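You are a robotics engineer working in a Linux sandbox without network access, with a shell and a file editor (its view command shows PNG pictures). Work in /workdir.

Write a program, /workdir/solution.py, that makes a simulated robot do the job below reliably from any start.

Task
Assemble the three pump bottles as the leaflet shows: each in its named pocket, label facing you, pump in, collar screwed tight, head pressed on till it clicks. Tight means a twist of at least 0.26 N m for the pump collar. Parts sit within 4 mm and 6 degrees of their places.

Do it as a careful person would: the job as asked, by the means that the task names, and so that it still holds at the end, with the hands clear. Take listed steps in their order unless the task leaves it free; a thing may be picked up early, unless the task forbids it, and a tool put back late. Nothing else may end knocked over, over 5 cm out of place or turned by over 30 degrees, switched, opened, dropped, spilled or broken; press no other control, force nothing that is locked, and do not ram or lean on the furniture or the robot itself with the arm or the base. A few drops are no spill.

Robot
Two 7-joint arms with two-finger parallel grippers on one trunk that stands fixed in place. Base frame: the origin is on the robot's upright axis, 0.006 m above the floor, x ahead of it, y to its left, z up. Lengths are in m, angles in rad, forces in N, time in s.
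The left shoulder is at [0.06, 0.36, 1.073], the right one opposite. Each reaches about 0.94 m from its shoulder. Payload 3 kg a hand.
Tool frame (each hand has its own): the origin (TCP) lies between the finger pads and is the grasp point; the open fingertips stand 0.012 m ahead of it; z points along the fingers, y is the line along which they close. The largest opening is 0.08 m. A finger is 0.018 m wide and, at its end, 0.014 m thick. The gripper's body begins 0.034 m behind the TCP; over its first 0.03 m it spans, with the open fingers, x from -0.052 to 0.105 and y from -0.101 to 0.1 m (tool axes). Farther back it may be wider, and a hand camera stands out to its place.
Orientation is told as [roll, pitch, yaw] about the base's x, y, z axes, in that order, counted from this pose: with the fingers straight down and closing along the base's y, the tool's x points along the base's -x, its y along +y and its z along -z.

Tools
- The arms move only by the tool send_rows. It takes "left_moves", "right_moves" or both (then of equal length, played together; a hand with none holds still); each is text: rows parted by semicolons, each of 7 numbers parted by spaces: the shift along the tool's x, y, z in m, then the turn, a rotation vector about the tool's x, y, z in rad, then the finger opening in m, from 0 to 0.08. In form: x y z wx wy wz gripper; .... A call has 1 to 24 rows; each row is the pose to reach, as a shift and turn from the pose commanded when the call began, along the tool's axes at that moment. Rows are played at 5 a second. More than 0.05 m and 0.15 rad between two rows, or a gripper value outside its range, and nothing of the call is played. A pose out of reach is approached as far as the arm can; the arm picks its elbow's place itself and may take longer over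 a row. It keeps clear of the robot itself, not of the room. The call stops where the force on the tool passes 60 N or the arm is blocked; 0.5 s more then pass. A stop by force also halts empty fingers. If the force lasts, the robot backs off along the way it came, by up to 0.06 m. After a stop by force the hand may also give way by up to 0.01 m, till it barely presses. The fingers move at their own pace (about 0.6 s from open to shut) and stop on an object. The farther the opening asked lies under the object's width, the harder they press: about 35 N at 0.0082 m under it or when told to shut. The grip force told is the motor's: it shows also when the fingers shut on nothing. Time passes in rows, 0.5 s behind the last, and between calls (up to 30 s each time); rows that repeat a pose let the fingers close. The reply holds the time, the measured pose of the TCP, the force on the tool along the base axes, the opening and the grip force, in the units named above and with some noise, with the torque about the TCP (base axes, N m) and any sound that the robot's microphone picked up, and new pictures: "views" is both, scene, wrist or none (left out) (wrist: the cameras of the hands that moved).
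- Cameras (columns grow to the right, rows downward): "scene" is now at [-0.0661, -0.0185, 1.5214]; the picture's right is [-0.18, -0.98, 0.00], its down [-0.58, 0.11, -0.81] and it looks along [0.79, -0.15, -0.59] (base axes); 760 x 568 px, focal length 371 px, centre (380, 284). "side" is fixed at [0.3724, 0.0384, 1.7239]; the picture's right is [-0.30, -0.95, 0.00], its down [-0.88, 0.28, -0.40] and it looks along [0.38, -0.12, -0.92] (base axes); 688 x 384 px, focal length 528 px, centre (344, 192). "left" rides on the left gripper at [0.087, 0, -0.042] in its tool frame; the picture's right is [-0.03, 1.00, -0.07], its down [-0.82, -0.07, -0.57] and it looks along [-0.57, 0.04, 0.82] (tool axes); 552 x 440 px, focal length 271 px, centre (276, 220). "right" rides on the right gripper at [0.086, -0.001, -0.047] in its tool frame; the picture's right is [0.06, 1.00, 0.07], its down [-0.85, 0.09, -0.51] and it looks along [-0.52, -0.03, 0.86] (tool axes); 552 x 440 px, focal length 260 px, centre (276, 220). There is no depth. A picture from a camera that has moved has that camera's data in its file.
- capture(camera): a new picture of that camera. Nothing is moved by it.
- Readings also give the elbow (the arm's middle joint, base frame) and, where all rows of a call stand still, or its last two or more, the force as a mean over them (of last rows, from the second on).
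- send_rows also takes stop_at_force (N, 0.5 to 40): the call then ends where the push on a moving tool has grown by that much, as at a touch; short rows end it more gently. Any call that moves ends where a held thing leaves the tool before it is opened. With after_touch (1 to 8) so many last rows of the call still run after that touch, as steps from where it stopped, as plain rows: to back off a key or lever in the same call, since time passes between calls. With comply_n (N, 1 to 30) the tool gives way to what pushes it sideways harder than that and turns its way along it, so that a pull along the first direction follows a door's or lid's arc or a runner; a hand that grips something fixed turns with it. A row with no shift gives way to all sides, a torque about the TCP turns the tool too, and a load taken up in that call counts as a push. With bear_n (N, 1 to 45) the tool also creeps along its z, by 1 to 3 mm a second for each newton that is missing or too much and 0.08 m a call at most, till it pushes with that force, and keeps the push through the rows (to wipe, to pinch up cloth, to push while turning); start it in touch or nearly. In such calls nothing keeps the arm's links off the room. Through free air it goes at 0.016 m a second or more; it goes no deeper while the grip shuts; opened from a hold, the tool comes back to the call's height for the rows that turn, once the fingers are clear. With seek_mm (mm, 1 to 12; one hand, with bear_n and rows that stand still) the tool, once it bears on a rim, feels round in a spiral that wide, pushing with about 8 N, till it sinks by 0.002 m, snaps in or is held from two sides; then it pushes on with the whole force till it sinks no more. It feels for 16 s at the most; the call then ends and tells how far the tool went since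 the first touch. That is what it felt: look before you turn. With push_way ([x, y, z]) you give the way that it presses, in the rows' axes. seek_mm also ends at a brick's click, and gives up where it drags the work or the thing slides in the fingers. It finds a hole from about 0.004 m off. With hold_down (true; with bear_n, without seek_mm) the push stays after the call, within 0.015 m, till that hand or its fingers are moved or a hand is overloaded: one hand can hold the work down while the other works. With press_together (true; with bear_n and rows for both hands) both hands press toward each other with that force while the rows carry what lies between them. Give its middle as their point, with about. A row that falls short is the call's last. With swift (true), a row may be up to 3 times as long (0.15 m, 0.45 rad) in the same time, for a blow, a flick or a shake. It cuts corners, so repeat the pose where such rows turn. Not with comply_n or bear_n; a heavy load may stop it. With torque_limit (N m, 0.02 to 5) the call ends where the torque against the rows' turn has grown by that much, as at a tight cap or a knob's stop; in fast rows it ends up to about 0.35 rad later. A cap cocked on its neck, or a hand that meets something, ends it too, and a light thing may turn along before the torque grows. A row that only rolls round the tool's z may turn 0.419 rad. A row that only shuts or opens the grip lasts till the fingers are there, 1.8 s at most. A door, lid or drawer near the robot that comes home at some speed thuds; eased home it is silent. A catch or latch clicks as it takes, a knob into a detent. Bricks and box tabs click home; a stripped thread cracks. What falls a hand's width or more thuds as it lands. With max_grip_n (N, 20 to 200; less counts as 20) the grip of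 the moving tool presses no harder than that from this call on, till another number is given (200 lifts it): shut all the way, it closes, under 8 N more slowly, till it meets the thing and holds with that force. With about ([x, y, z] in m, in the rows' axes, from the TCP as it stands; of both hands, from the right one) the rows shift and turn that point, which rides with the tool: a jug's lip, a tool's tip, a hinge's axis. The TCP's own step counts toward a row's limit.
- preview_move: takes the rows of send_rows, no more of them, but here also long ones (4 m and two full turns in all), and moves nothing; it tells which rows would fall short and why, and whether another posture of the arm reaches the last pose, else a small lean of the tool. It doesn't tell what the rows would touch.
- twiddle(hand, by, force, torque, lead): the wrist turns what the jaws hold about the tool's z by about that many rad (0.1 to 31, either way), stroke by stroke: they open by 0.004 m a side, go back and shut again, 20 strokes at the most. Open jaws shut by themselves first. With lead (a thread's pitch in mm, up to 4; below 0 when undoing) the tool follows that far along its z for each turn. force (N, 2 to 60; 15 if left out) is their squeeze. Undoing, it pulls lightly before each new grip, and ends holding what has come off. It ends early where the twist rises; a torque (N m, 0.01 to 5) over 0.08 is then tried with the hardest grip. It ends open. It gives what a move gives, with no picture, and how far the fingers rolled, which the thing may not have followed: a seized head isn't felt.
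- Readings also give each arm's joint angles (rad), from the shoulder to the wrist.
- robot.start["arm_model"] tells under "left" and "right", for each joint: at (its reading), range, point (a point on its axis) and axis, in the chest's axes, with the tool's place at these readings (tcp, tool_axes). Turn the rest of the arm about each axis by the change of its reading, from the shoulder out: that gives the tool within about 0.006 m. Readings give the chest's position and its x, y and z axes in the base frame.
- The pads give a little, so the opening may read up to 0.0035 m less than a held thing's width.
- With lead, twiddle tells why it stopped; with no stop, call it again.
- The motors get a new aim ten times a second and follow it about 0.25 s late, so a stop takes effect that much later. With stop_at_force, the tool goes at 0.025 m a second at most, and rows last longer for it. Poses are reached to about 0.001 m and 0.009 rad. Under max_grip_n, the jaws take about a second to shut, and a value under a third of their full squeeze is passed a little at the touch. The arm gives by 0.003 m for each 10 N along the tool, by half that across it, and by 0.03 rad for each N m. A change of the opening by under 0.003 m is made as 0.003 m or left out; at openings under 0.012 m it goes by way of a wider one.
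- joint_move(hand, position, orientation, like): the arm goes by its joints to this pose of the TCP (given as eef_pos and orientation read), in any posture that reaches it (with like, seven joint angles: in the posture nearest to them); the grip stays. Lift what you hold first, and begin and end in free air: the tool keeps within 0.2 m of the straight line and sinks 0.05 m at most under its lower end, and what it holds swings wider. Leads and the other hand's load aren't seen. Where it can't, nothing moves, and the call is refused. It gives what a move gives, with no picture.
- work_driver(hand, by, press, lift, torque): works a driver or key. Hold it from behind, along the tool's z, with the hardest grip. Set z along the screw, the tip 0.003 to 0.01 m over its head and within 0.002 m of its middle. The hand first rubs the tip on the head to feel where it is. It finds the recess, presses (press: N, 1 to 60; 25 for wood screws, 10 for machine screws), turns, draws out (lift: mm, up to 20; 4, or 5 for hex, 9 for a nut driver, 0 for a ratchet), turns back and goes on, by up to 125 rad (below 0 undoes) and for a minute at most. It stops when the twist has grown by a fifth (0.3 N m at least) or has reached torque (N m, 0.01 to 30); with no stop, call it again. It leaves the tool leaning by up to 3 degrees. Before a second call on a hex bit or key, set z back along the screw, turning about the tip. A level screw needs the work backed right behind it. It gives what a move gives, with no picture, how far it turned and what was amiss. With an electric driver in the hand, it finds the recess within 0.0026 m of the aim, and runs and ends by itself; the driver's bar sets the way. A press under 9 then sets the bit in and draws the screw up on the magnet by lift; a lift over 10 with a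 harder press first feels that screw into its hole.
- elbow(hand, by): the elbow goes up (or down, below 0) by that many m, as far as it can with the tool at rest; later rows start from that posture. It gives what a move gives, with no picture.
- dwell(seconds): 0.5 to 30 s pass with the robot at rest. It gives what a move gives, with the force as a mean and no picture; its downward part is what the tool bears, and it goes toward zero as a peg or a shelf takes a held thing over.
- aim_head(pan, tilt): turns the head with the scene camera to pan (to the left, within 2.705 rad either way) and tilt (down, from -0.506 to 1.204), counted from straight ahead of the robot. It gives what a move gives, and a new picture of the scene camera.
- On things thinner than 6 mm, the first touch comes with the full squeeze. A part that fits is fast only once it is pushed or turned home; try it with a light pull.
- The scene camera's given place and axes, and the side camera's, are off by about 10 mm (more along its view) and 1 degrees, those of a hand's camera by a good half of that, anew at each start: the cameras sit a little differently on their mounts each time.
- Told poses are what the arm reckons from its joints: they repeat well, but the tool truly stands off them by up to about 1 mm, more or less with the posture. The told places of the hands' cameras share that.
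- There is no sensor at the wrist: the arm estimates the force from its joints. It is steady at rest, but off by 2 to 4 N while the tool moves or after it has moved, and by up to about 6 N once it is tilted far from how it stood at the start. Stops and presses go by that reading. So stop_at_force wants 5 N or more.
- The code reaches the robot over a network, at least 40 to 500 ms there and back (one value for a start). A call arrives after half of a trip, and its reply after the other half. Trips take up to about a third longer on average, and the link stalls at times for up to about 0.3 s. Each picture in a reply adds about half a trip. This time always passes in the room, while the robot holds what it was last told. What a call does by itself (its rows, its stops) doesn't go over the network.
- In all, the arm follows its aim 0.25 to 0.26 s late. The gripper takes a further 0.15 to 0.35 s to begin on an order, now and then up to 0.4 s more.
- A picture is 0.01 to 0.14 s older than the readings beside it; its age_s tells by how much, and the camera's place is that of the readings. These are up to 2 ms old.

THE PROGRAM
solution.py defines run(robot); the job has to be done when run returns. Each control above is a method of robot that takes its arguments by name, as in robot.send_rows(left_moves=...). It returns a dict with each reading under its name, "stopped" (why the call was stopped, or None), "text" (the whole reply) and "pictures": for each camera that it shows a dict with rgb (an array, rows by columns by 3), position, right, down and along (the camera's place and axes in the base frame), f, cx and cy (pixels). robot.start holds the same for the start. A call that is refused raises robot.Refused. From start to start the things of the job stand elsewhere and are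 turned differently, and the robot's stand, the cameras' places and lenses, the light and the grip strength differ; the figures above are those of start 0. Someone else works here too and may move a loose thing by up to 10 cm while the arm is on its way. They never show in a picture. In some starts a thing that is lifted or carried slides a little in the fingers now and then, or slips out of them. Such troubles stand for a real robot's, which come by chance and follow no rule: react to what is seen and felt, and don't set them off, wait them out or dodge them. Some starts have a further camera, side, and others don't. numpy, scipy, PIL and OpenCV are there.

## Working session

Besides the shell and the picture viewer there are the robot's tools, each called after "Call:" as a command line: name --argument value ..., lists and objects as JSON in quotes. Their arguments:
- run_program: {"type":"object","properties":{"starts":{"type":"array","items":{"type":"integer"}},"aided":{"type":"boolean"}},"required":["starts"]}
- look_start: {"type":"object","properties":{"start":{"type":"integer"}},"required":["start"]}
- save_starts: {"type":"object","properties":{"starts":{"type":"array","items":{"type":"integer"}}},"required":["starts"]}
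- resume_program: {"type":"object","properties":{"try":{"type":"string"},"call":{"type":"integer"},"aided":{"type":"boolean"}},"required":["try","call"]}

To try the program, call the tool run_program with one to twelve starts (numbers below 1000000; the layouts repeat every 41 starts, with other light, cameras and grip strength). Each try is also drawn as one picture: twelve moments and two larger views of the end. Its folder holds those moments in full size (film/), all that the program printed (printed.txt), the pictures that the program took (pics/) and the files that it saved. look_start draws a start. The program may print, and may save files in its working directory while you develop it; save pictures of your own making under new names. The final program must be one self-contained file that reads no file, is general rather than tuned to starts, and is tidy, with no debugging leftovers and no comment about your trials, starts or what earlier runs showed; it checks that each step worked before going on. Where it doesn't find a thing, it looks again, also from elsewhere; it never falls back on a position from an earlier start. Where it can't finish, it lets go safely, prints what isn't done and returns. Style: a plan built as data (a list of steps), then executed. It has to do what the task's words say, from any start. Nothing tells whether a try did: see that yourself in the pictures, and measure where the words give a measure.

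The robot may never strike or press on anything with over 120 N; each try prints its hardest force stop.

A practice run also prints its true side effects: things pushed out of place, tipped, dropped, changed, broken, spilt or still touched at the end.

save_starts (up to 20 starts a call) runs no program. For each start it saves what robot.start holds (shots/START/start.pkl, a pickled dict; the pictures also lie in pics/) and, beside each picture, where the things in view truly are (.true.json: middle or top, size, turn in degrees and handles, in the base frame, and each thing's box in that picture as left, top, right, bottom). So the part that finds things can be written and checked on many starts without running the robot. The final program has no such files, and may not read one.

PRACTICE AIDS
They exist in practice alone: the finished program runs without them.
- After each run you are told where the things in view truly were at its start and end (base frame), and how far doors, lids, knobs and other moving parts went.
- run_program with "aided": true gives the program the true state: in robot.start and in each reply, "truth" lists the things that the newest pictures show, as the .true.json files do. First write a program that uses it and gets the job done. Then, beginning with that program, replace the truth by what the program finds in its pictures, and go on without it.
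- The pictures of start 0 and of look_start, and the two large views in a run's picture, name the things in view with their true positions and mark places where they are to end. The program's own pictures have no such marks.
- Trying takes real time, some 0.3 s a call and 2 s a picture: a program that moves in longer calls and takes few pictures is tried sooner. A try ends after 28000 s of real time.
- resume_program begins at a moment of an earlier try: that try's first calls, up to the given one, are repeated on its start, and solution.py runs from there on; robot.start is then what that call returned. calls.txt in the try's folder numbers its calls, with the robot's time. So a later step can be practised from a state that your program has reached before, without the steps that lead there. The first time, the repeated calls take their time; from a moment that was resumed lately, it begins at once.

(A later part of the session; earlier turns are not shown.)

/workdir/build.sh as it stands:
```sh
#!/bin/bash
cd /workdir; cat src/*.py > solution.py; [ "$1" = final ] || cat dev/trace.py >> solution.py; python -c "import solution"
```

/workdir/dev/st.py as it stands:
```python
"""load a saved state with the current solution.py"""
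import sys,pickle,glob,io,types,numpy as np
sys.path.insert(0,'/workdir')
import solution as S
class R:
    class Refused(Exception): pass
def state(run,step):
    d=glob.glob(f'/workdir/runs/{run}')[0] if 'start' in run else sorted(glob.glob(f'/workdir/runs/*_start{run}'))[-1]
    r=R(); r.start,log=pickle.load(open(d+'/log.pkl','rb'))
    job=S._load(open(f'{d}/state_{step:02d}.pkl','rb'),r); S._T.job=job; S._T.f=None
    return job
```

```bash
cd /workdir && cat src/50_plan.py
```

```text
# ---------------------------------------------------------------- choosing grips, ways and places

FACING_ROBOT = -np.pi / 2
HOVER = 0.07
LEANS = (0, 0.1, -0.1, 0.2, -0.2, 0.3, -0.3, 0.4, -0.4)
SLANTS = (0, 0.6, -0.6)
MOST_STRAIN, AWKWARD = 0.95, 6.0


@dataclass(frozen=True)
class Hold:
    """Where the fingers take a part: the TCP, yaw and lean of the tool in the part's frame, and the width there.

    A makeshift hold only serves to set the part down somewhere else.
    """
    at: tuple
    yaw: float
    width: float
    cost: float = 0.0
    makeshift: bool = False
    lean: float = 0.0


@dataclass(frozen=True)
class Handling:
    """How a part is held, how far it rises to come free, and how far it sinks to its seat."""
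    holds: list
    spare_opening: float
    lift: float
    entry: float
    lean_cost: float
    slants: tuple = (0,)
    proud: float = 0.004


def handling_of(part):
    size = part.scale
    if part.shape is HOLDER:
        height = HOLDER_TOP * size - 0.008
        walls = [Hold((0, side * 0.0363 * size, height), yaw, 0.0193 * size) for side in SIDES for yaw in (0, np.pi)]
        dividers = [Hold((side * POCKET_PITCH * size / 2, 0, height), way * np.pi / 2, 0.0307 * size)
                    for side in SIDES for way in SIDES]
        return Handling(walls + dividers, 0.02, 0.035, 0.035, 1.5, proud=0.012)
    if part.shape is PUMP:
        length = TUBE_LENGTH * size + 0.012
        return Handling([Hold((0, 0, PUMP_GRIP), yaw, 0.0132 * size) for yaw in ALL_ROUND], 0.02, length, length, 6)
    if part.shape is COLLAR:
        holds = [Hold((0, 0, height), yaw, COLLAR_WIDTH * size, cost)
                 for height, cost in ((0.017, 0), (0.011 * size + 0.0135, 2)) for yaw in ALL_ROUND]
        return Handling(holds, 0.009, 0, (STEM_TOP + COLLAR_LOOSE) * size + 0.008, 3, SLANTS, 0.007)
    if part.shape is HEAD:
        holds = [Hold((0, 0, height), side * np.pi / 2 + skew, HEAD_WIDTH * size, cost + abs(skew) + (side < 0))
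                 for height, cost in ((HEAD_GRIP * size, 0), (0.011 * size + 0.0135, 1))
                 for side in SIDES for skew in (0, 0.25, -0.25, 0.5, -0.5)]
        holds += [Hold((0, -out * size, HEAD_GRIP * size), yaw + side * np.pi / 2, width * size, 1, True)
                  for out, width, yaws in ((0, HEAD_WIDTH + 0.002, (0.62, -0.62, 0.8, -0.8)), (0.029, 0.008, (0,)),
                                           (0.013, 0.05, np.pi / 2 + np.linspace(-0.36, 0.36, 5)))
                  for side in SIDES for yaw in yaws]
        return Handling(holds, 0.009, 0, HEAD_DEPTH * size + 0.008, 3, SLANTS, 0.011)
    entry = (HOLDER_TOP - POCKET_FLOOR) * size + 0.012
    if part.lying:
        holds = [Hold(size * (height * Z - 0.012 * np.sign(lean) * level(yaw)), yaw, 0.052 * size, 0, True, lean)
                 for height, leans in ((0.088, (0.8, -1.15)), (0.06, (1.6, -1.6)), (0.03, (1.6, -1.6)))
                 for lean in leans for yaw in ALL_ROUND[::6]]
        return Handling(holds, 0.02, HOVER, entry, 2)
    holds = [Hold((0, 0, BOTTLE_TOP * size + 0.001), yaw, 0.0274 * size) for yaw in ALL_ROUND]
    return Handling(holds, 0.02, 0.04, entry, 5)


@dataclass
class Seat:
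    """Where a part belongs: a pose in the frame of its support, or in the base frame."""
    support: Thing
    offset: np.ndarray

    @property
    def pose(self):
        return self.support.pose @ self.offset if self.support else self.offset


@dataclass
class Transfer:
    """A way to bring a part to its seat: tool is the grip in the part's frame, path the hand's way out from it."""
    cost: float
    arm: Arm
    tool: np.ndarray
    width: float
    opening: float
    way: np.ndarray
    path: list
    origin: Seat
    seat: Seat = None


def strain_cost(strain):
    return np.where(strain > MOST_STRAIN, np.inf, strain ** 2)


def gap_cost(gap):
    return np.where(gap < 0, np.inf, 3 * ramp(gap, 0.012, 0) ** 3 + 3 * ramp(gap, 0.003, 0))


def path_cost(bench, arm, path, opening, ignored):
    cost = strain_cost(arm.strain(np.array(path)).max())
    if np.isinf(cost) or not bench.within_span(path[0]):
        return np.inf
    aside = abs(wrap(arm.attitude(path[0])[1] - arm.bearing(path[0][:3, 3])))
    return float(cost + 0.05 * aside + gap_cost(bench.clearance(path, opening, ignored).min()))


def rising(tool, height, way=Z, step=0.025):
    return [shifted(tool, part * way) for part in np.linspace(0, height, int(height / step) + 2)]


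def picks(bench, arm, part, lean, ignored, makeshift=False):
    """The ways in which a hand with this lean can take a part from where it is."""
    handling = handling_of(part)
    for hold in handling.holds:
        tool, opening = tool_pose(hold.at, hold.yaw, hold.lean + lean), hold.width + handling.spare_opening
        grip = part.pose @ tool
        if hold.makeshift > makeshift or np.isinf(path_cost(bench, arm, [grip], opening, ignored)):
            continue
        options, doubt = [], 2 * sum(norm(turn_of(inverse(tool) @ failed)) < 0.25 for failed in part.failed_grips)
        for slant in handling.slants:
            way = unit(Z + slant * np.cross(grip[:3, 1], Z))
            path = rising(grip, max(HOVER, handling.lift), way, 0.004 if slant else 0.025)
            path += rising(path[-1], 0.05)[1:] if slant else []
            cost = path_cost(bench, arm, path, opening, ignored) + 0.3 * abs(slant) + doubt
            options.append(Transfer(cost + hold.cost + handling.lean_cost * abs(lean), arm, tool, hold.width,
                                    opening, way, path, Seat(None, part.pose)))
            if cost < 0.3:
                break
        best = min(options, key=lambda option: option.cost)
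        if np.isfinite(best.cost):
            yield best


def plan_transfer(bench, arms, part, seat):
    """The easiest way to bring a part onto a seat, or None."""
    handling, ignored = handling_of(part), [part, seat.support]
    if seat.support not in (None, bench.holder):
        ignored += bench.load(seat.support)
    best, place_costs = None, {}
    for lean, arm in itertools.product(LEANS, arms):
        if best and best.cost < handling.lean_cost * abs(lean):
            break
        for pick in picks(bench, arm, part, lean, (part,), seat.support is None):
            for turn in (0,) if part.shape.period else ALL_ROUND:
                tool = seat.pose @ pose(turn=turn * Z) @ pick.tool
                key = arm, tuple(np.round(tool, 4).flat)
                if key not in place_costs:
                    path = rising(tool, handling.entry if seat.support else 2 * HOVER)
                    place_costs[key] = path_cost(bench, arm, path, pick.opening, ignored)
                if pick.cost + place_costs[key] < (best.cost if best else np.inf):
                    best = replace(pick, cost=pick.cost + place_costs[key],
                                   seat=Seat(seat.support, seat.offset @ pose(turn=turn * Z)))
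    return best


def can_go_on(bench, arms, part, stop, seat):
    """Whether a part could easily be brought from another pose to its seat or, if it lay there, be stood up."""
    actual, part.pose = part.pose, stop
    seats = [Seat(None, upright(*part.at[:2], bench.table, yaw)) for yaw in ALL_ROUND[::3]] if part.lying else [seat]
    easy = any(getattr(plan_transfer(bench, arms, part, each), "cost", np.inf) < 4 for each in seats)
    part.pose = actual
    return easy


def plan_stopover(bench, arms, part, seat):
    """A free spot on the table or on a tray where a part can be set down and taken anew, or None."""
    spots = np.vstack([GROUND[::12, ::12][bench.room[::12, ::12] > 0.045] + bench.table * Z, bench.bottle_spots,
                       bench.tray.to_base([(x, -0.06, TRAY_FLOOR) for x in np.linspace(-0.07, 0.07, 5)])])
    handiness = norm(spots - part.at) + spots[:, 0] - np.minimum(norm(spots - bench.holder.at), 0.25)
    spots = spots[np.argsort(handiness)]
    for stance, radius in [(pose(), 0.044), (part.tipped(), 0.075)][:1 + part.lying]:
        free = spots[bench.free_radius(spots, part) > radius][:10]
        transfers = (plan_transfer(bench, arms, part, Seat(None, upright(*spot, yaw_of(seat.pose) + turn) @ stance))
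                     for turn in (0, 1.6, -1.6, 3.1, 0.8, -0.8, 2.4, -2.4) for spot in free)
        useful = (each for each in transfers if each and can_go_on(bench, arms, part, each.seat.pose, seat))
        best = min(itertools.islice(useful, 5), key=lambda transfer: transfer.cost, default=None)
        if best:
            return best.seat
    return None


def plan_rake(bench, arm, pump_pose, collar, goal):
    """Tool poses that put the tip of a held pump into a collar, draw it to a point and come out."""
    pump, options = Thing("pump", PUMP, pump_pose, bench.scale), []
    for turn, lean in itertools.product((0, 0.25, -0.25, 0.5, -0.5), (0.45, 0.6, 0.75)):
        tool = tool_pose((0, 0, 0), yaw_of(bench.tray.pose) + np.pi / 2 + turn, lean)
        axis, near_tip = (tool @ pump_pose)[:3, 2], carry(tool @ pump_pose, (0.009 - TUBE_LENGTH * bench.scale) * Z)
        corners = [shifted(tool, at + 0.0155 * bench.scale * Z - near_tip + out * axis)
                   for at, out in ((goal, 0.04), (collar.at, 0.02), (collar.at, 0), (goal, 0), (goal, 0.04))]
        path = np.array(arm.lines(corners, 0.02))
        gap = bench.clearance(path, 0.013, (collar, arm.held), pump).min()
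        options.append((strain_cost(arm.strain(path).max()) + gap_cost(gap) + 2 * (1 - axis[2]) + abs(turn), corners))
    cost, corners = min(options, key=lambda option: option[0])
    if np.isinf(cost):
        raise OutOfReach(f"not even a tube reaches the {collar.name}")
    return corners


def rake_goal(bench, arms, collar, seat):
    """The nearest point on the tray to which a collar can slide and from which it can be taken."""
    goals = bench.tray.to_base([(x, y, TRAY_FLOOR) for x in np.linspace(-0.08, 0.08, 9) for y in (-0.005, -0.025)])
    ways = collar.at + np.linspace(0.2, 1, 9)[:, None, None] * (goals - collar.at)
    tightness = ramp(np.min([bench.free_radius(points, collar) for points in ways], axis=0), 0.025, 0)
    for goal in goals[np.argsort(norm(goals - collar.at) + tightness)]:
        if can_go_on(bench, arms, collar, pose(goal), seat):
            return goal
    raise OutOfReach(f"there is no better place for the {collar.name}")


def reach_cost(arm, points, lean_cost):
    """How hard it is for an arm to work at each of these points."""
    return np.min([strain_cost(arm.strain(np.array([tool_pose(at, arm.bearing(at), lean) for at in points])))
                   + lean_cost * lean for lean in (0, 0.1, 0.2, 0.3)], axis=0)


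def crowding_cost(bench, arm, part, feet):
    """How hard it is to pick a part up when a bottle stands at each of these points."""
    ignored = [thing for thing in bench.things if thing is part or bench.tray not in (thing, thing.rests_on)]
    heights, radii = bench.scale * np.array([(0.05, 0.085, 0.13, 0.16), (0.03, 0.03, 0.018, 0.018)])
    column = feet[:, None] + heights[:, None] * Z
    costs = np.full(len(feet), 5.0)
    for pick in (pick for lean in LEANS[:7] for pick in picks(bench, arm, part, lean, ignored)):
        open_ = costs > pick.cost
        own = np.array([carry(inverse(tool), column[open_]) for tool in pick.path])
        gaps = np.min([prism.distance(own) - radii for prism in HAND_BODY], axis=(0, 1, 3))
        costs[open_] = np.minimum(costs[open_], pick.cost + gap_cost(gaps))
    return costs


def holder_places(bench, left, right):
    """Poses on the bare table in which the holder faces the robot, the handiest first."""
    holder = bench.holder
    outline = holder.scale * HOLDER.points[::5]
    places, costs = [], []
    for yaw in FACING_ROBOT + np.array([0, 0.06, -0.06, 0.12, -0.12, 0.24, -0.24, 0.5, -0.5, 0.8, -0.8]):
        if places and abs(yaw - FACING_ROBOT) > 0.3:
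            break
        centres = GROUND[::2][bench.room[::2] > 0.045] + bench.table * Z
        centres = centres[np.all([norm(centres - arm.shoulder) < 0.92 for arm in (left, right)], axis=0)]
        room = bench.room[ground_cells(centres[:, None] + carry(pose(turn=yaw * Z), outline))].min(axis=1)
        places += [upright(*centre, yaw) for centre in centres[room > 0]]
        costs.extend(3 * abs(yaw - FACING_ROBOT) + 0.025 / room[room > 0])
    if abs(wrap(yaw_of(holder.pose) - FACING_ROBOT)) < 0.1:
        places, costs = places + [holder.pose], costs + [0.3]
    if not places:
        return []
    feet = np.array([carry(place, holder.scale * POCKET_PITCH * np.outer(ROW, X)) for place in places])
    spots, index = np.unique(np.round(feet.reshape(-1, 3) / 0.008) * 0.008, axis=0, return_inverse=True)
    index = index.reshape(-1, 3)
    reach = reach_cost(left, spots + 0.17 * bench.scale * Z, 5) + reach_cost(right, spots + 0.27 * bench.scale * Z, 8)
    costs = costs + np.minimum(reach, 6)[index].sum(axis=1)
    for part in bench.things:
        if part.shape in (COLLAR, HEAD):
            costs += crowding_cost(bench, right, part, spots)[index].max(axis=1)
    return [places[each] for each in np.argsort(costs)]


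def within_reach(arm, tool):
    """The tool pose, drawn toward the shoulder as far as it has to be."""
    inward = -level(arm.bearing(tool[:3, 3]))
    return next((each for each in rising(tool, 0.15, inward) if arm.strain(each) < MOST_STRAIN), tool)


def way_out(bench, arm):
    """The direction in which a hand can rise: slanting, if the rack is above it."""
    others = [thing for thing in bench.things if thing is not bench.tray]
    return max((unit(Z + slant * np.cross(arm.pose[:3, 1], Z)) for slant in SLANTS),
               key=lambda way: min(0, *bench.clearance(rising(arm.pose, HOVER, way)[1:], arm.width, others)))


def route(bench, arm, goal):
    """Corners of a clear way for the hand and its load to a pose, as low as it can be."""
    start = arm.pose

    def gap(*corners):
        path = [corners[0]] + arm.lines(corners, 0.02, 0.14)
        if arm.strain(np.array(path)).max() > max(1, arm.strain(start) + 0.02):
            return -1
        return bench.clearance_of(arm, path)

    ample = min(0.008, gap(start), gap(goal)) - 0.002
    heights = np.arange(min(start[2, 3], goal[2, 3]), max(start[2, 3], goal[2, 3], bench.table + 0.4) + 0.05, 0.02)
    for least, height in itertools.product((ample, min(ample, 0) - 0.001), heights):
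        up, over = (within_reach(arm, shifted(end, (height - end[2, 3]) * Z)) if height > end[2, 3] else end
                    for end in (start, goal))
        detours = [[], [tool_pose(end[:3, 3], arm.attitude(end)[1]) for end in (up, over)]]
        if arm.held is bench.holder:
            detours += [[shifted(over, up[:3, 3] - over[:3, 3])], [shifted(up, over[:3, 3] - up[:3, 3])]]
        for between in detours:
            if gap(up, *between, over) > 0.015 and min(gap(start, up), gap(over, goal)) > least:
                return [each for each in (up, *between, over) if each is not start and each is not goal] + [goal]
    raise Trouble(f"there is no clear way for the {arm.side} hand")


def vantages(bench, arm, target, distance, azimuth, pitch):
    """Poses from which a hand's camera looks at a point, nearest to the wished direction first."""
    mount = arm.mount
    for turn, nod in sorted(itertools.product((0, 0.25, -0.25, 0.5, -0.5), (0, 0.15, -0.15, 0.3, -0.3)), key=norm):
        along = np.sin(pitch + nod) * level(azimuth + turn) - np.cos(pitch + nod) * Z
        tool = tool_pose((0, 0, 0), azimuth + turn, pitch + nod - np.arctan2(-mount[0, 2], mount[2, 2]))
        tool = shifted(tool, target - distance * along - (tool @ mount)[:3, 3])
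        inside = tool[0, 3] > 0.33 and bench.within_span(tool)
        if inside and arm.strain(tool) < 0.7 and bench.clearance_of(arm, [tool]) > 0.02:
            yield np.hypot(turn, nod) + arm.strain(tool), tool
```

```bash
cd /workdir && cat src/60_hands.py; cat dev/trace.py; cat dev/fb.py
```

```text
# ---------------------------------------------------------------- looking, taking and putting

@contextlib.contextmanager
def trying(transfer, part):
    """Note a grip that ends in a trouble, so that another is preferred the next time."""
    try:
        yield
    except Trouble:
        part.failed_grips += (transfer.tool,)
        raise


class Hands:
    """The two arms at the bench. One works at a time, while the other waits aside."""

    def __init__(self, robot):
        self.arms = self.left, self.right = Arm(robot, "left"), Arm(robot, "right")
        self.bench = Bench()
        self.glances = itertools.cycle((0, 0.4, -0.4))

    def park(self, *arms):
        for arm in arms:
            if not arm.is_at(arm.home):
                arm.move(*route(self.bench, arm, arm.gate))
                arm.fold()

    def travel(self, arm, goal):
        self.park(*(other for other in self.arms if other is not arm))
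        arm.move(*route(self.bench, arm, goal))
        arm.keep_elbow_up()

    def look(self, target, azimuths, distance=0.28, pitch=0.6, arms=None):
        """Pictures of a point from those of these directions that a hand can get to."""
        views = []
        for azimuth in azimuths:
            options = []
            for arm in arms or [arm for arm in self.arms if arm.held] or self.arms:
                if not arm.held:
                    arm.opening = WIDE_OPEN
                nearest = itertools.islice(vantages(self.bench, arm, target, distance, azimuth, pitch), 3)
                options += [(cost + apart(tool, arm.pose) + apart(tool, arm.home), arm, tool) for cost, tool in nearest]
            if options:
                _, arm, tool = min(options, key=lambda option: option[0])
                self.travel(arm, tool)
                views.append(arm.picture())
        return views

    def find_front(self, thing, views):
        """Turn a bottle's or the holder's frame to its label or its name plates, with more looks if need be."""
        bench, looked_at = self.bench, set()
        while True:
            if thing is bench.holder:
                evidence, bench.order = bench.read_plates(views)
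            else:
                evidence = bench.read_label(thing, views) + thing.blank_sides
            azimuths = wrap(yaw_of(thing.pose) + np.pi / 2 + thing.shape.period * np.arange(len(evidence)))
            doubtful = set(np.flatnonzero(evidence > -0.5))
            if evidence.max() > 1 or len(doubtful) == 1 or doubtful <= looked_at:
                break
            side = min(doubtful - looked_at, key=lambda side: abs(azimuths[side]) - evidence[side])
            looked_at.add(side)
            views = views + self.look(thing.at + 0.03 * Z, [0.75 * azimuths[side]], pitch=0.8)
        thing.pose = thing.pose @ pose(turn=evidence.argmax() * thing.shape.period * Z)
        thing.blank_sides = np.roll(np.clip(evidence, -0.4, 0), -evidence.argmax())

    def find(self, thing):
        """Look for a thing that is not where it was, from several sides."""
        bench = self.bench
        thing.lost, thing.blank_sides = True, 0.0
        middle = upright(*thing.at[:2], bench.table)
        views = self.look(middle[:3, 3], np.add((0.6, -0.6), next(self.glances)), 0.36, 0.45)
        if not bench.spot_anywhere(thing, views, middle, 0.18):
            raise Trouble(f"the {thing.name} is not to be found")
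        if thing.kind in ("holder", "bottle") and not bench.load(thing) and not thing.lying:
            self.find_front(thing, views)

    def approach(self, part, seat, arms):
        """Bring an open hand over a part, and see that the part is still there and the way to it clear."""
        bench = self.bench
        for least in (CLEARLY_SEEN if part.shape is HOLDER else SEEN, SEEN, SEEN, SEEN):
            if part.lost:
                self.find(part.rests_on if part.shape is PUMP and part.rests_on is bench.tray else part)
            transfer = plan_transfer(bench, arms, part, seat)
            if transfer is None:
                raise OutOfReach(f"no hand can bring the {part.name} to its place")
            arm, planned = transfer.arm, part.pose
            arm.opening = transfer.opening
            with trying(transfer, part):
                self.travel(arm, transfer.path[-1])
            view = arm.picture()
            if part.rests_on is bench.tray:
                bench.refresh_tray(view)
            part.lost = not bench.spot(part, [view], least=least)
            gaps = bench.clearance(part.pose @ inverse(planned) @ transfer.path, arm.opening, (part,))
            if not part.lost and apart(part.pose, planned) < 0.005 and gaps.min() >= 0:
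                return transfer
        raise Trouble(f"the {part.name} does not stay in its place")

    def take(self, part, seat, arms=None):
        """Pick a part up in a way that suits its seat."""
        transfer = self.approach(part, seat, arms or self.arms)
        arm, grip = transfer.arm, part.pose @ transfer.tool
        with trying(transfer, part):
            arm.move(shifted(grip, HOVER * transfer.way), step=0.025)
            arm.reach(grip, part.name)
            arm.grip(transfer.width, part.name)
        arm.held, arm.held_pose, arm.transfer, part.rests_on = part, inverse(arm.pose) @ part.pose, transfer, None
        arm.move(shifted(grip, (handling_of(part).lift or HOVER) * transfer.way), step=0.012)
        return arm

    def deliver(self):
        """Put what is held where it was meant to go."""
        for arm in self.arms:
            if arm.held:
                self.put(arm, arm.transfer.seat)

    def present(self, arm, seat):
        """Bring the held part over its seat, and line the two up by the camera."""
        bench, entry = self.bench, handling_of(arm.held).entry * Z
        for _ in range(4):
            self.travel(arm, shifted(seat.pose, entry) @ inverse(arm.held_pose))
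            if not seat.support:
                return
            view = arm.picture()
            bench.spot_in_hand(arm, view)
            if not all(bench.spot(each, [view]) for each in dict.fromkeys((bench.holder, seat.support))):
                self.find(bench.holder)
            goal = shifted(seat.pose, entry) @ inverse(arm.held_pose)
            if arm.is_at(goal, 0.005):
                arm.settle(goal)
                return
        raise Trouble(f"the {arm.held.name} does not line up with its place")

    def put(self, arm, seat):
        """Lower the held part onto its seat by touch, and let go."""
        part, highest = arm.held, seat.pose[2, 3] + handling_of(arm.held).proud
        self.present(arm, seat)
        goal = seat.pose @ inverse(arm.held_pose)
        if part.shape is HEAD and seat.support:
            self.push_onto_stem(arm, goal)
        elif arm.feel(shifted(goal, -0.004 * Z), force=7) and part.at[2] > highest:
            arm.seek()
            if part.at[2] > highest:
                raise Trouble(f"the {part.name} does not go home")
        self.let_go(arm, part, seat)

    @staticmethod
    def push_onto_stem(arm, goal):
        """Touch the stem with the rim of the held head, then around its middle, till the stem enters."""
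        across, rim = goal[:3, 1], None
        grid = sorted(itertools.product(range(-3, 4), ROW), key=lambda spot: np.hypot(spot[0] - 0.1, 1.6 * spot[1]))
        for ahead, aside in [(0, 3.5), *grid]:
            tool = shifted(goal, 0.0013 * (ahead * np.cross(Z, across) + aside * across))
            over = shifted(tool, (0.015 if rim is None else rim + 0.003 - tool[2, 3]) * Z)
            arm.move(shifted(arm.pose, (over[2, 3] - arm.pose[2, 3]) * Z), over)
            if not arm.feel(tool, force=6, step=0.002):
                break
            if rim is None:
                rim = arm.pose[2, 3]
            elif arm.pose[2, 3] < rim - 0.00025 and any(arm.shove(step) or arm.pose[2, 3] < rim - 0.004
                                                        for step in (0.002, 0.003)):
                return
        raise Trouble(f"the {arm.held.name} does not find the stem")

    def let_go(self, arm, part, seat):
        """Open the hand, and see from a little higher that the part stays on its seat and not on a pad."""
        grip, part.rests_on, part.lost = arm.pose, seat.support, True
        arm.release()
        for wipe in (0, 0.008, -0.008):
            if wipe:
                arm.feel(grip)
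                arm.feel(grip @ pose(wipe * X))
            arm.move(shifted(grip, 0.018 * Z), step=0.01)
            if self.sits(part, seat, [arm.picture()]):
                arm.move(within_reach(arm, shifted(grip, HOVER * Z)), step=0.02)
                return
        raise Trouble(f"the {part.name} does not sit in its place")

    def sits(self, part, seat, views):
        """Whether the pictures show a part on its seat."""
        bench, part.pose = self.bench, seat.pose
        if seat.support:
            bench.spot(bench.holder, views)
            seen = bench.spot_on_axis(part, seat.pose, views)
            part.lost = seen.agreement < SEEN or norm(seen.at - part.at) > handling_of(part).proud
            part.pose = part.pose if part.lost else upright(*part.at, yaw_of(seen.pose))
        else:
            part.lost = not bench.spot(part, views)
        return not part.lost

    def back_off(self):
        """After a trouble, lift the working hand clear."""
        for arm in self.arms:
            with contextlib.suppress(Trouble):
                if not arm.is_at(arm.home):
                    if not arm.held and arm.opening == 0:
                        arm.release()
                    if arm.pose[2, 3] < self.bench.table + 0.28:
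                        arm.feel(shifted(arm.pose, HOVER * way_out(self.bench, arm)), force=30)

    def withdraw(self):
        """Set down what is still held where it came from, and take the hands away."""
        for arm in sorted(self.arms, key=lambda arm: not arm.held):
            with contextlib.suppress(Trouble):
                if arm.held:
                    self.put(arm, arm.transfer.origin)
            with contextlib.suppress(Trouble):
                if arm.held:
                    arm.feel(shifted(arm.pose, -0.3 * Z))
                    arm.release()
            self.back_off()
            with contextlib.suppress(Trouble):
                self.park(arm)

# ======== dev only
import pickle as _pk, time as _tm, traceback as _tb, sys as _sys
np.set_printoptions(precision=4,suppress=True,linewidth=200)
class _T:
    n=0; clock=0; truth=[]; f=None; log=[]; job=None
def _say(*a):
    if _T.f: print(*a,file=_T.f,flush=True)
def _where():
    f=_sys._getframe(2); o=[]
    while f:
        n=f.f_code.co_name
        if n in('carry_out','run'): break
        if n not in('send','play','w') and n[0] not in '<_': o.append(n)
        f=f.f_back
    return '.'.join(o[:3][::-1])
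class _Proxy:
    def __init__(s,r): s.r=r; s.start=r.start; s.Refused=r.Refused
    def __getattr__(s,name):
        def call(**k):
            if globals().get('_DROP') and name=='send_rows': _drop(k)
            try: r=getattr(s.r,name)(**k)
            except s.Refused as e: _T.log.append((name,str(e))); _say('REFUSED',e); raise
            _T.n+=1
            _T.log.append((name,{**r,'pictures':{c:{a:b for a,b in p.items() if a!='rgb'} for c,p in r.get('pictures',{}).items()}}))
            if name=='capture': _T.truth=r.get('truth') or []; _say(_T.n,'PIC',k['camera'],_where()); return r
            h=k.get('hand') or('left' if 'left_moves' in k else 'right'); _T.clock=r['clock']
            ex=[l[:110] for l in r['text'].split('\n') if not l.startswith(('clock','left_','right_','chest','stops so far','head pan','left joints','right joints'))]
            ex=['TOUCH' if 'the push' in e or 'by as much' in e else e for e in ex]
            _say(_T.n,r['clock'],h[0],_where(),r[h+'_eef_pos'],r[h+'_orientation'],'F',r[h+'_ft_force'],'M',r[h+'_moment'][2],'w',r[h+'_width'],round(r[h+'_finger_force']),*ex)
            return r
        return call
_dropped=set()
def _drop(k):
    arm=next((a for a in _T.job.arms if a.held and a.side+'_moves' in k),None)
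    f=_sys._getframe(); names=[]
    while f: names.append(f.f_code.co_name); f=f.f_back
    if not arm or arm.held.kind not in _DROP or arm.held.name in _dropped or 'present' not in names: return
    _dropped.add(arm.held.name); rows=[r.split() for r in k[arm.side+'_moves'].split(';')]
    at=np.random.default_rng(int(_T.clock*10)).integers(len(rows)); rows=(rows+[list(rows[-1]) for _ in range(9)])[:min(at+9,24)]
    for r in rows[at:at+3]: r[6]='%.4f'%min(.08,arm.width+.012)
    for i in range(at+7,len(rows)): rows[i]=rows[at+6]
    k[arm.side+'_moves']='; '.join(' '.join(r) for r in rows); _say('DROP',arm.held.name,at,len(rows))
_KEY={'holder':'holder','bottle':'bottle','pump':'dip','collar':'collar','head':'head','tray':'pump tray'}
_MID={'holder':(0,0,.018),'bottle':(0,0,.058),'pump':(0,0,-.036),'collar':(0,0,.0085),'head':(0,-.01275,.011),'tray':(0,0,.06)}
def _err(t):
    c=t.to_base(_MID[t.kind]); C=[x for x in _T.truth if (t.name.split()[0] if t.kind=='bottle' else _KEY[t.kind]) in x['name']]
    if not C: return 'no truth'
    x=min(C,key=lambda x:norm(c-x['centre']))
    return 'err %s yaw %.0f tilt %.0f/%s'%(((c-x['centre'])*1e3).round(1),np.degrees(wrap(yaw_of(t.pose)-np.radians(x['yaw']))) if t.shape.period else 0,np.degrees(tilt_of(t.pose)),x['tilt'])
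def _wrap(o,name,after=None,before=None):
    f=o[name] if isinstance(o,dict) else getattr(o,name)
    def w(*a,**k):
        b=before(*a) if before else None; t=_tm.process_time(); r=f(*a,**k)
        if after: after(r,b,_tm.process_time()-t,*a)
        return r
    o.__setitem__(name,w) if isinstance(o,dict) else setattr(o,name,w)
_wrap(Bench,'spot',lambda r,b,dt,s,t,*a:_say('   spot',t.name,r,'%.2f'%t.agreement,'moved',((t.at-b[:3,3])*1e3).round(1),'%.1f'%np.degrees(wrap(yaw_of(t.pose)-yaw_of(b))),_err(t),'%.1fs'%dt),lambda s,t,*a:t.pose)
def _ih(r,b,dt,s,arm,v):
    d=arm.held_pose@inverse(b); _say('   inhand',arm.held.name,'%.2f'%arm.held.agreement,(d[:3,3]*1e3).round(1),np.degrees(turn_of(d)).round(1),_err(arm.held),'%.1fs'%dt)
_wrap(Bench,'spot_in_hand',_ih,lambda s,arm,v:arm.held_pose)
_wrap(Bench,'set_height',lambda r,b,dt,s,h,v:_say('   table %.4f seen %.4f scale %.3f'%(h,b,s.scale),[round(x['size'][0]/(.26 if 'holder' in x['name'] else .27),3) for x in _T.truth if 'holder' in x['name'] or x['name']=='pump tray'],*[a.mount_error*1e3 for a in _T.job.arms]),lambda s,h,v:s.table)
_wrap(Bench,'read_label',lambda r,b,dt,s,t,v:_say('   label',t.name,r.round(1)))
_wrap(Bench,'read_plates',lambda r,b,dt,s,v:_say('   plates',r[0].round(1),r[1]))
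_wrap(globals(),'plan_transfer',lambda r,b,dt,B,A,p,*a:_say('   plan',p.name,r and '%s cost %.1f lean %.1f at %s way %s'%(r.arm.side,r.cost,tilt_of(r.tool@FINGERS_DOWN),r.tool[:3,3],r.way.round(1)),'%.1fs'%dt))
_wrap(Bench,'spot_on_axis',lambda r,b,dt,s,t,f,v:_say('   axis',t.name,'%.2f'%r.agreement,((r.at-f[:3,3])*1e3).round(1),'%.1f'%np.degrees(yaw_of(inverse(f)@r.pose)),_err(r)))
def _fi(r,b,dt,t,*a):
    if _sys._getframe(2).f_code.co_name=='inspect': _say('   final',t.name,'%.2f'%r.agreement,((r.at-t.at)*1e3).round(1),'%.1f'%np.degrees(yaw_of(inverse(_T.job.bench.holder.pose)@r.pose)),_err(r))
_wrap(globals(),'fitted',_fi)
def _step(job,step):
    _T.job=job; _say('== STEP',PLAN.index(step),step.what,'after call',_T.n)
    if not globals().get('_REPLAY'): _save(job,'state_%02d.pkl'%PLAN.index(step))
def _shapes(): return {'h':HOLDER,'p':PUMP,'c':COLLAR,'d':HEAD,'t':PUMP_TRAY,**BOTTLES,**{k:v for k,v in globals().items() if isinstance(v,type) and v.__module__==Job.__module__}}
def _save(job,fn):
    K={id(v):k for k,v in _shapes().items()}
    class P(_pk.Pickler):
        def persistent_id(s,o): return 'robot' if isinstance(o,_Proxy) else 'reply' if isinstance(o,dict) and 'pictures' in o else K.get(id(o))
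    try: P(open(fn,'wb')).dump(job.__dict__)
    except Exception as e: _say('no state',e)
def _load(fn,robot):
    class U(_pk.Unpickler):
        def persistent_load(s,k): return robot if k=='robot' else robot.start if k=='reply' else _shapes()[k]
    job=Job.__new__(Job); job.__dict__.update(U(fn).load()); job.bench.__dict__.setdefault('bottle_spots',np.array([t.at for t in job.bench.things if t.kind=='bottle' and not t.rests_on]).reshape(-1,3)); return job
_wrap(globals(),'carry_out',None,_step)
_print=print
def print(*a,**k):
    _print(*a,**k)
    if 'file' not in k: _say('!!',*a)
_run=run
def run(robot):
    _T.f=_T.f or open('trace.txt','w')
    try:
        if globals().get('_STATE'):
            import io,base64,zlib
            job=_load(io.BytesIO(zlib.decompress(base64.b64decode(_STATE))),_Proxy(robot))
            job.glances=itertools.cycle((0,.4,-.4))
            for a in job.arms: a.gate=tool_pose((.56,.42*a.sign,1.1)); a.aim=a.pose; a.opening=0. if a.held else min(a.width,.08)
            if globals().get('_EXTRA'): _T.job=job; _EXTRA(job)
            for step in PLAN[_FROM:_TO]:
                if not carry_out(job,step): break
        else:
            if globals().get('_TO'): del PLAN[_TO:]
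            _run(_Proxy(robot))
    except Exception:
        if globals().get('_REPLAY'): raise
        print(_tb.format_exc()[-700:])
    finally:
        if not globals().get('_REPLAY'): _pk.dump((dict(robot.start),_T.log),open('log.pkl','wb'))
    print('clock',_T.clock,'calls',_T.n,'cpu %.0f'%_tm.process_time())
"""re-run every find of some runs offline"""
import sys,time,re,glob
from rp import snaps,scene
from st import S,np
import io
for d in sorted(glob.glob('/workdir/runs/'+sys.argv[1]+'*')):
    L=open(d+'/trace.txt').read().split('\n'); cases=[]; pics=[]
    for l in L:
        if 'find.look.picture' in l: pics.append(int(l.split()[0]))
        elif ' spot ' in l and pics: cases.append((re.match(r' *spot (.*?) (True|False)',l)[1],pics)); pics=[]
    if not cases: continue
    _,sn=snaps(d.split('/')[-1])
    for name,pics in cases:
        if pics[-1] not in sn: continue
        B,v=scene(S,d,pics[0],sn[pics[0]]); V=[scene(S,d,n,sn[n])[1] for n in pics]; t=B.named(name); S._T.truth=sum((sn[n]['truth'] for n in pics),[]); t0=time.time()
        r=B.spot_anywhere(t,V,S.upright(*t.at[:2],B.table),.18)
        print(d[-12:],pics,name,r,'%.2f'%t.agreement,S._err(t) if S._T.truth else t.at,'%.0fs'%(time.time()-t0),flush=True)
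```

```bash
cd /workdir && ./build.sh && cd dev && (nohup python fb.py '03[12]' > /tmp/fb.txt 2>&1 &)
```

```text
(no output)
```

Call:
run_program --starts '[231,232,236,237,238,239]'

```text
start 231: the program ran to its end; ended at 886 s after 563 calls; force stops 0; side effects: none; picture: runs/034_start231/film.png
truly, at the start (base frame, m): stone bottle holder middle [0.805, 0.124, 0.758], turned 53.0 degrees; brown shampoo bottle middle [0.661, 0.472, 0.806], turned 139.0 degrees; pump with dip tube middle [0.826, -0.152, 0.829], turned 47.0 degrees; green conditioner bottle middle [0.668, 0.331, 0.806], turned -112.0 degrees; pump with dip tube middle [0.828, -0.232, 0.829], turned 176.0 degrees; blue body wash bottle middle [0.759, 0.383, 0.806], turned 4.0 degrees; pump with dip tube middle [0.83, -0.313, 0.829], turned 166.0 degrees; pump collar middle [0.751, -0.144, 0.753], turned 2.0 degrees; pump head middle [0.665, -0.166, 0.756], turned 96.0 degrees; pump collar middle [0.765, -0.227, 0.753], turned -35.0 degrees; pump head middle [0.675, -0.219, 0.756], turned 130.0 degrees; pump collar middle [0.757, -0.294, 0.753], turned 1.0 degrees; pump head middle [0.69, -0.304, 0.756], turned 74.0 degrees; bottle tray middle [0.704, 0.388, 0.747], turned -83.0 degrees; pump tray middle [0.759, -0.234, 0.803], turned -89.0 degrees
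truly, at the end (base frame, m): stone bottle holder middle [0.66, 0.073, 0.758], turned -87.0 degrees; brown shampoo bottle middle [0.655, 0.164, 0.812], turned -87.0 degrees; pump with dip tube middle [0.665, -0.017, 0.835], turned 93.0 degrees; green conditioner bottle middle [0.66, 0.073, 0.812], turned -87.0 degrees; pump with dip tube middle [0.655, 0.164, 0.835], turned -169.0 degrees; blue body wash bottle middle [0.665, -0.018, 0.812], turned -87.0 degrees; pump with dip tube middle [0.66, 0.073, 0.835], turned -165.0 degrees; pump collar middle [0.655, 0.164, 0.87], turned -73.0 degrees; pump head middle [0.652, -0.018, 0.915], turned -87.0 degrees; pump collar middle [0.665, -0.018, 0.87], turned -131.0 degrees; pump head middle [0.646, 0.072, 0.915], turned -87.0 degrees; pump collar middle [0.66, 0.073, 0.87], turned -98.0 degrees; pump head middle [0.641, 0.163, 0.915], turned -87.0 degrees
The three bottles are assembled.
clock 886.2 calls 563 cpu 90

start 232: the program ran to its end; ended at 819 s after 462 calls; force stops 0; side effects: none; picture: runs/034_start232/film.png
truly, at the start (base frame, m): stone bottle holder middle [0.758, 0.249, 0.748], turned 157.0 degrees; brown shampoo bottle middle [0.754, 0.548, 0.79], turned -31.0 degrees; pump with dip tube middle [0.761, -0.009, 0.809], turned 82.0 degrees; green conditioner bottle middle [0.649, 0.607, 0.79], turned 97.0 degrees; pump with dip tube middle [0.773, -0.078, 0.809], turned 144.0 degrees; blue body wash bottle middle [0.635, 0.461, 0.79], turned 97.0 degrees; pump with dip tube middle [0.785, -0.147, 0.809], turned -22.0 degrees; pump collar middle [0.713, -0.012, 0.743], turned -73.0 degrees; pump head middle [0.615, -0.044, 0.746], turned 25.0 degrees; pump collar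 middle [0.708, -0.074, 0.743], turned -36.0 degrees; pump head middle [0.645, -0.121, 0.746], turned -144.0 degrees; pump collar middle [0.733, -0.146, 0.743], turned 141.0 degrees; pump head middle [0.664, -0.168, 0.746], turned -47.0 degrees; pump tray middle [0.713, -0.088, 0.787], turned -80.0 degrees; bottle tray middle [0.709, 0.537, 0.739], turned -95.0 degrees
truly, at the end (base frame, m): stone bottle holder middle [0.622, 0.165, 0.748], turned -83.0 degrees; brown shampoo bottle middle [0.613, 0.243, 0.794], turned -83.0 degrees; pump with dip tube middle [0.614, 0.242, 0.815], turned 103.0 degrees; green conditioner bottle middle [0.622, 0.165, 0.794], turned -83.0 degrees; pump with dip tube middle [0.631, 0.087, 0.815], turned 156.0 degrees; blue body wash bottle middle [0.631, 0.087, 0.794], turned -84.0 degrees; pump with dip tube middle [0.622, 0.166, 0.815], turned -14.0 degrees; pump collar middle [0.631, 0.087, 0.845], turned -36.0 degrees; pump head middle [0.619, 0.086, 0.884], turned -82.0 degrees; pump collar middle [0.613, 0.243, 0.845], turned 2.0 degrees; pump head middle [0.602, 0.241, 0.884], turned -84.0 degrees; pump collar middle [0.622, 0.165, 0.845], turned -119.0 degrees; pump head middle [0.61, 0.164, 0.884], turned -83.0 degrees
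The three bottles are assembled.
clock 819.4 calls 462 cpu 104

start 236: the program ran to its end; ended at 1047 s after 569 calls; force stops 0; side effects: none; picture: runs/034_start236/film.png
truly, at the start (base frame, m): stone bottle holder middle [0.821, 0.021, 0.76], turned -174.0 degrees; brown shampoo bottle middle [0.787, 0.322, 0.803], turned 47.0 degrees; pump with dip tube middle [0.723, -0.169, 0.822], turned -89.0 degrees; green conditioner bottle middle [0.714, 0.226, 0.803], turned 134.0 degrees; pump with dip tube middle [0.722, -0.239, 0.822], turned 13.0 degrees; blue body wash bottle middle [0.667, 0.356, 0.803], turned -27.0 degrees; pump with dip tube middle [0.721, -0.31, 0.822], turned 99.0 degrees; pump collar middle [0.639, -0.187, 0.756], turned 178.0 degrees; pump head middle [0.602, -0.15, 0.759], turned -115.0 degrees; pump collar middle [0.677, -0.227, 0.756], turned 82.0 degrees; pump head middle [0.586, -0.265, 0.759], turned -162.0 degrees; pump collar middle [0.67, -0.307, 0.756], turned 142.0 degrees; pump head middle [0.609, -0.327, 0.759], turned -78.0 degrees; pump tray middle [0.661, -0.239, 0.8], turned -91.0 degrees; bottle tray middle [0.739, 0.293, 0.752], turned -84.0 degrees
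truly, at the end (base frame, m): stone bottle holder middle [0.609, 0.021, 0.76], turned -89.0 degrees; brown shampoo bottle middle [0.608, 0.099, 0.807], turned -90.0 degrees; pump with dip tube middle [0.61, -0.058, 0.828], turned -80.0 degrees; green conditioner bottle middle [0.61, 0.021, 0.807], turned -89.0 degrees; pump with dip tube middle [0.61, 0.022, 0.828], turned 39.0 degrees; blue body wash bottle middle [0.61, -0.057, 0.807], turned -89.0 degrees; pump with dip tube middle [0.609, 0.1, 0.828], turned 135.0 degrees; pump collar middle [0.608, 0.099, 0.858], turned 86.0 degrees; pump head middle [0.597, 0.1, 0.897], turned -90.0 degrees; pump collar middle [0.61, -0.057, 0.858], turned -69.0 degrees; pump head middle [0.598, -0.058, 0.897], turned -90.0 degrees; pump collar middle [0.61, 0.021, 0.858], turned 36.0 degrees; pump head middle [0.598, 0.021, 0.897], turned -89.0 degrees
The three bottles are assembled.
clock 1046.4 calls 569 cpu 91

start 237: the program ran to its end; ended at 1047 s after 449 calls; force stops 4, the hardest at 82 N; side effects: none; picture: runs/034_start237/film.png
truly, at the start (base frame, m): stone bottle holder middle [0.782, 0.061, 0.749], turned 26.0 degrees; brown shampoo bottle middle [0.688, 0.348, 0.793], turned -142.0 degrees; pump with dip tube middle [0.753, -0.118, 0.813], turned 170.0 degrees; green conditioner bottle middle [0.68, 0.509, 0.793], turned -111.0 degrees; pump with dip tube middle [0.768, -0.19, 0.813], turned 148.0 degrees; blue body wash bottle middle [0.774, 0.379, 0.793], turned -100.0 degrees; pump with dip tube middle [0.784, -0.261, 0.813], turned 80.0 degrees; pump collar middle [0.681, -0.143, 0.745], turned -122.0 degrees; pump head middle [0.626, -0.146, 0.747], turned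 -35.0 degrees; pump collar middle [0.72, -0.204, 0.745], turned -41.0 degrees; pump head middle [0.655, -0.221, 0.747], turned 62.0 degrees; pump collar middle [0.727, -0.258, 0.745], turned 61.0 degrees; pump head middle [0.635, -0.29, 0.747], turned 52.0 degrees; pump tray middle [0.706, -0.203, 0.79], turned -78.0 degrees
truly, at the end (base frame, m): stone bottle holder middle [0.613, 0.097, 0.749], turned -90.0 degrees; brown shampoo bottle middle [0.614, 0.18, 0.798], turned -90.0 degrees; pump with dip tube middle [0.6, -0.167, 0.766], turned 26.0 degrees; green conditioner bottle middle [0.586, -0.151, 0.765], turned 41.0 degrees; pump with dip tube middle [0.615, 0.179, 0.819], turned -173.0 degrees; blue body wash bottle middle [0.613, 0.015, 0.798], turned -90.0 degrees; pump with dip tube middle [0.613, 0.015, 0.819], turned 90.0 degrees; pump collar middle [0.614, 0.18, 0.851], turned -32.0 degrees; pump head middle [0.602, 0.179, 0.891], turned -91.0 degrees; pump collar middle [0.613, 0.015, 0.851], turned 32.0 degrees; pump head middle [0.653, -0.223, 0.76], turned 44.0 degrees; pump collar middle [0.62, -0.191, 0.769], turned -135.0 degrees; pump head middle [0.614, -0.289, 0.747], turned 60.0 degrees
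Trying to screw the middle collar tight: the hand was stopped on the collar.
Trying to put the middle head on: the second head does not find the stem.
Trying to put the middle head on: the holder is not to be found.
Trying to put the middle head on: the holder is not to be found.
Trying to put the middle head on: the holder is not to be found.
Trying to put the middle head on: the holder is not to be found.
Not done: put the middle head on; press the middle head home; point the middle spout to the front; put the right head on; press the right head home; point the right spout to the front; check the finished set.
clock 1047.0 calls 449 cpu 331

start 238: the program ran to its end; ended at 1124 s after 569 calls; force stops 6, the hardest at 86 N; side effects: none; picture: runs/034_start238/film.png
truly, at the start (base frame, m): stone bottle holder middle [0.769, 0.103, 0.755], turned -160.0 degrees; brown shampoo bottle middle [0.785, 0.386, 0.801], turned -127.0 degrees; pump with dip tube middle [0.791, -0.136, 0.823], turned 120.0 degrees; green conditioner bottle middle [0.745, 0.474, 0.801], turned 75.0 degrees; pump with dip tube middle [0.779, -0.212, 0.823], turned 137.0 degrees; blue body wash bottle middle [0.66, 0.352, 0.801], turned -131.0 degrees; pump with dip tube middle [0.767, -0.288, 0.823], turned -49.0 degrees; pump collar middle [0.732, -0.116, 0.75], turned -120.0 degrees; pump head middle [0.649, -0.1, 0.753], turned 17.0 degrees; pump collar middle [0.692, -0.213, 0.75], turned 47.0 degrees; pump head middle [0.648, -0.182, 0.753], turned -79.0 degrees; pump collar middle [0.7, -0.291, 0.75], turned -50.0 degrees; pump head middle [0.615, -0.256, 0.753], turned 37.0 degrees; pump tray middle [0.713, -0.201, 0.798], turned -99.0 degrees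; bottle tray middle [0.734, 0.413, 0.744], turned -115.0 degrees
truly, at the end (base frame, m): stone bottle holder middle [0.615, 0.111, 0.755], turned -92.0 degrees; brown shampoo bottle middle [0.618, 0.198, 0.806], turned -93.0 degrees; pump with dip tube middle [0.632, -0.017, 0.856], turned -177.0 degrees; green conditioner bottle middle [0.615, 0.111, 0.806], turned -92.0 degrees; pump with dip tube middle [0.617, 0.198, 0.829], turned -165.0 degrees; blue body wash bottle middle [0.631, -0.016, 0.833], turned -37.0 degrees; pump with dip tube middle [0.615, 0.111, 0.829], turned -6.0 degrees; pump collar middle [0.631, -0.016, 0.889], turned -109.0 degrees; pump head middle [0.622, -0.026, 0.932], turned -46.0 degrees; pump collar middle [0.618, 0.198, 0.862], turned 21.0 degrees; pump head middle [0.604, 0.198, 0.905], turned -93.0 degrees; pump collar middle [0.615, 0.111, 0.862], turned -88.0 degrees; pump head middle [0.612, 0.098, 0.905], turned -16.0 degrees
Trying to screw the left collar tight: the hand was stopped on the collar.
Trying to screw the left collar tight: the hand was stopped on the collar.
Trying to put the right head on: the second head does not find the stem.
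Trying to put the right head on: the holder is not to be found.
Trying to put the right head on: the holder is not to be found.
Trying to put the right head on: the holder is not to be found.
Trying to put the right head on: the right hand did not get to its place (it fell short).
Not done: put the right head on; press the right head home; point the right spout to the front; check the finished set.
clock 1123.5 calls 569 cpu 253

start 239: the program ran to its end; ended at 1245 s after 634 calls; force stops 1, the hardest at 60 N; side effects: none; picture: runs/034_start239/film.png
truly, at the start (base frame, m): stone bottle holder middle [0.785, 0.122, 0.754], turned 99.0 degrees; brown shampoo bottle middle [0.63, 0.335, 0.801], turned -6.0 degrees; pump with dip tube middle [0.81, -0.154, 0.824], turned -3.0 degrees; green conditioner bottle middle [0.722, 0.416, 0.801], turned -33.0 degrees; pump with dip tube middle [0.792, -0.232, 0.824], turned -49.0 degrees; blue body wash bottle middle [0.646, 0.476, 0.801], turned 96.0 degrees; pump with dip tube middle [0.775, -0.31, 0.824], turned -103.0 degrees; pump collar middle [0.726, -0.149, 0.749], turned 7.0 degrees; pump head middle [0.651, -0.121, 0.752], turned 106.0 degrees; pump collar middle [0.711, -0.229, 0.749], turned 132.0 degrees; pump head middle [0.644, -0.196, 0.752], turned -41.0 degrees; pump collar middle [0.717, -0.293, 0.749], turned 64.0 degrees; pump head middle [0.618, -0.287, 0.752], turned -14.0 degrees; bottle tray middle [0.679, 0.427, 0.742], turned -84.0 degrees; pump tray middle [0.725, -0.217, 0.798], turned -103.0 degrees
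truly, at the end (base frame, m): stone bottle holder middle [0.593, 0.116, 0.754], turned -83.0 degrees; brown shampoo bottle middle [0.581, 0.205, 0.807], turned -83.0 degrees; pump with dip tube middle [0.604, 0.028, 0.83], turned 22.0 degrees; green conditioner bottle middle [0.593, 0.116, 0.807], turned -83.0 degrees; pump with dip tube middle [0.581, 0.205, 0.83], turned 19.0 degrees; blue body wash bottle middle [0.604, 0.028, 0.807], turned -83.0 degrees; pump with dip tube middle [0.593, 0.115, 0.83], turned -84.0 degrees; pump collar middle [0.604, 0.028, 0.865], turned -28.0 degrees; pump head middle [0.579, 0.113, 0.909], turned -82.0 degrees; pump collar middle [0.581, 0.205, 0.865], turned 99.0 degrees; pump head middle [0.567, 0.203, 0.909], turned -83.0 degrees; pump collar middle [0.593, 0.116, 0.865], turned 17.0 degrees; pump head middle [0.59, 0.026, 0.909], turned -82.0 degrees; bottle tray middle [0.679, 0.427, 0.742], turned -84.0 degrees
Trying to stand the right bottle in its pocket: the blue bottle slipped out of the fingers.
Trying to lay the left collar on: the fingers did not close on the first collar.
Trying to lay the left collar on: no hand can bring the first collar to its place.
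The three bottles are assembled.
clock 1244.8 calls 634 cpu 107
```

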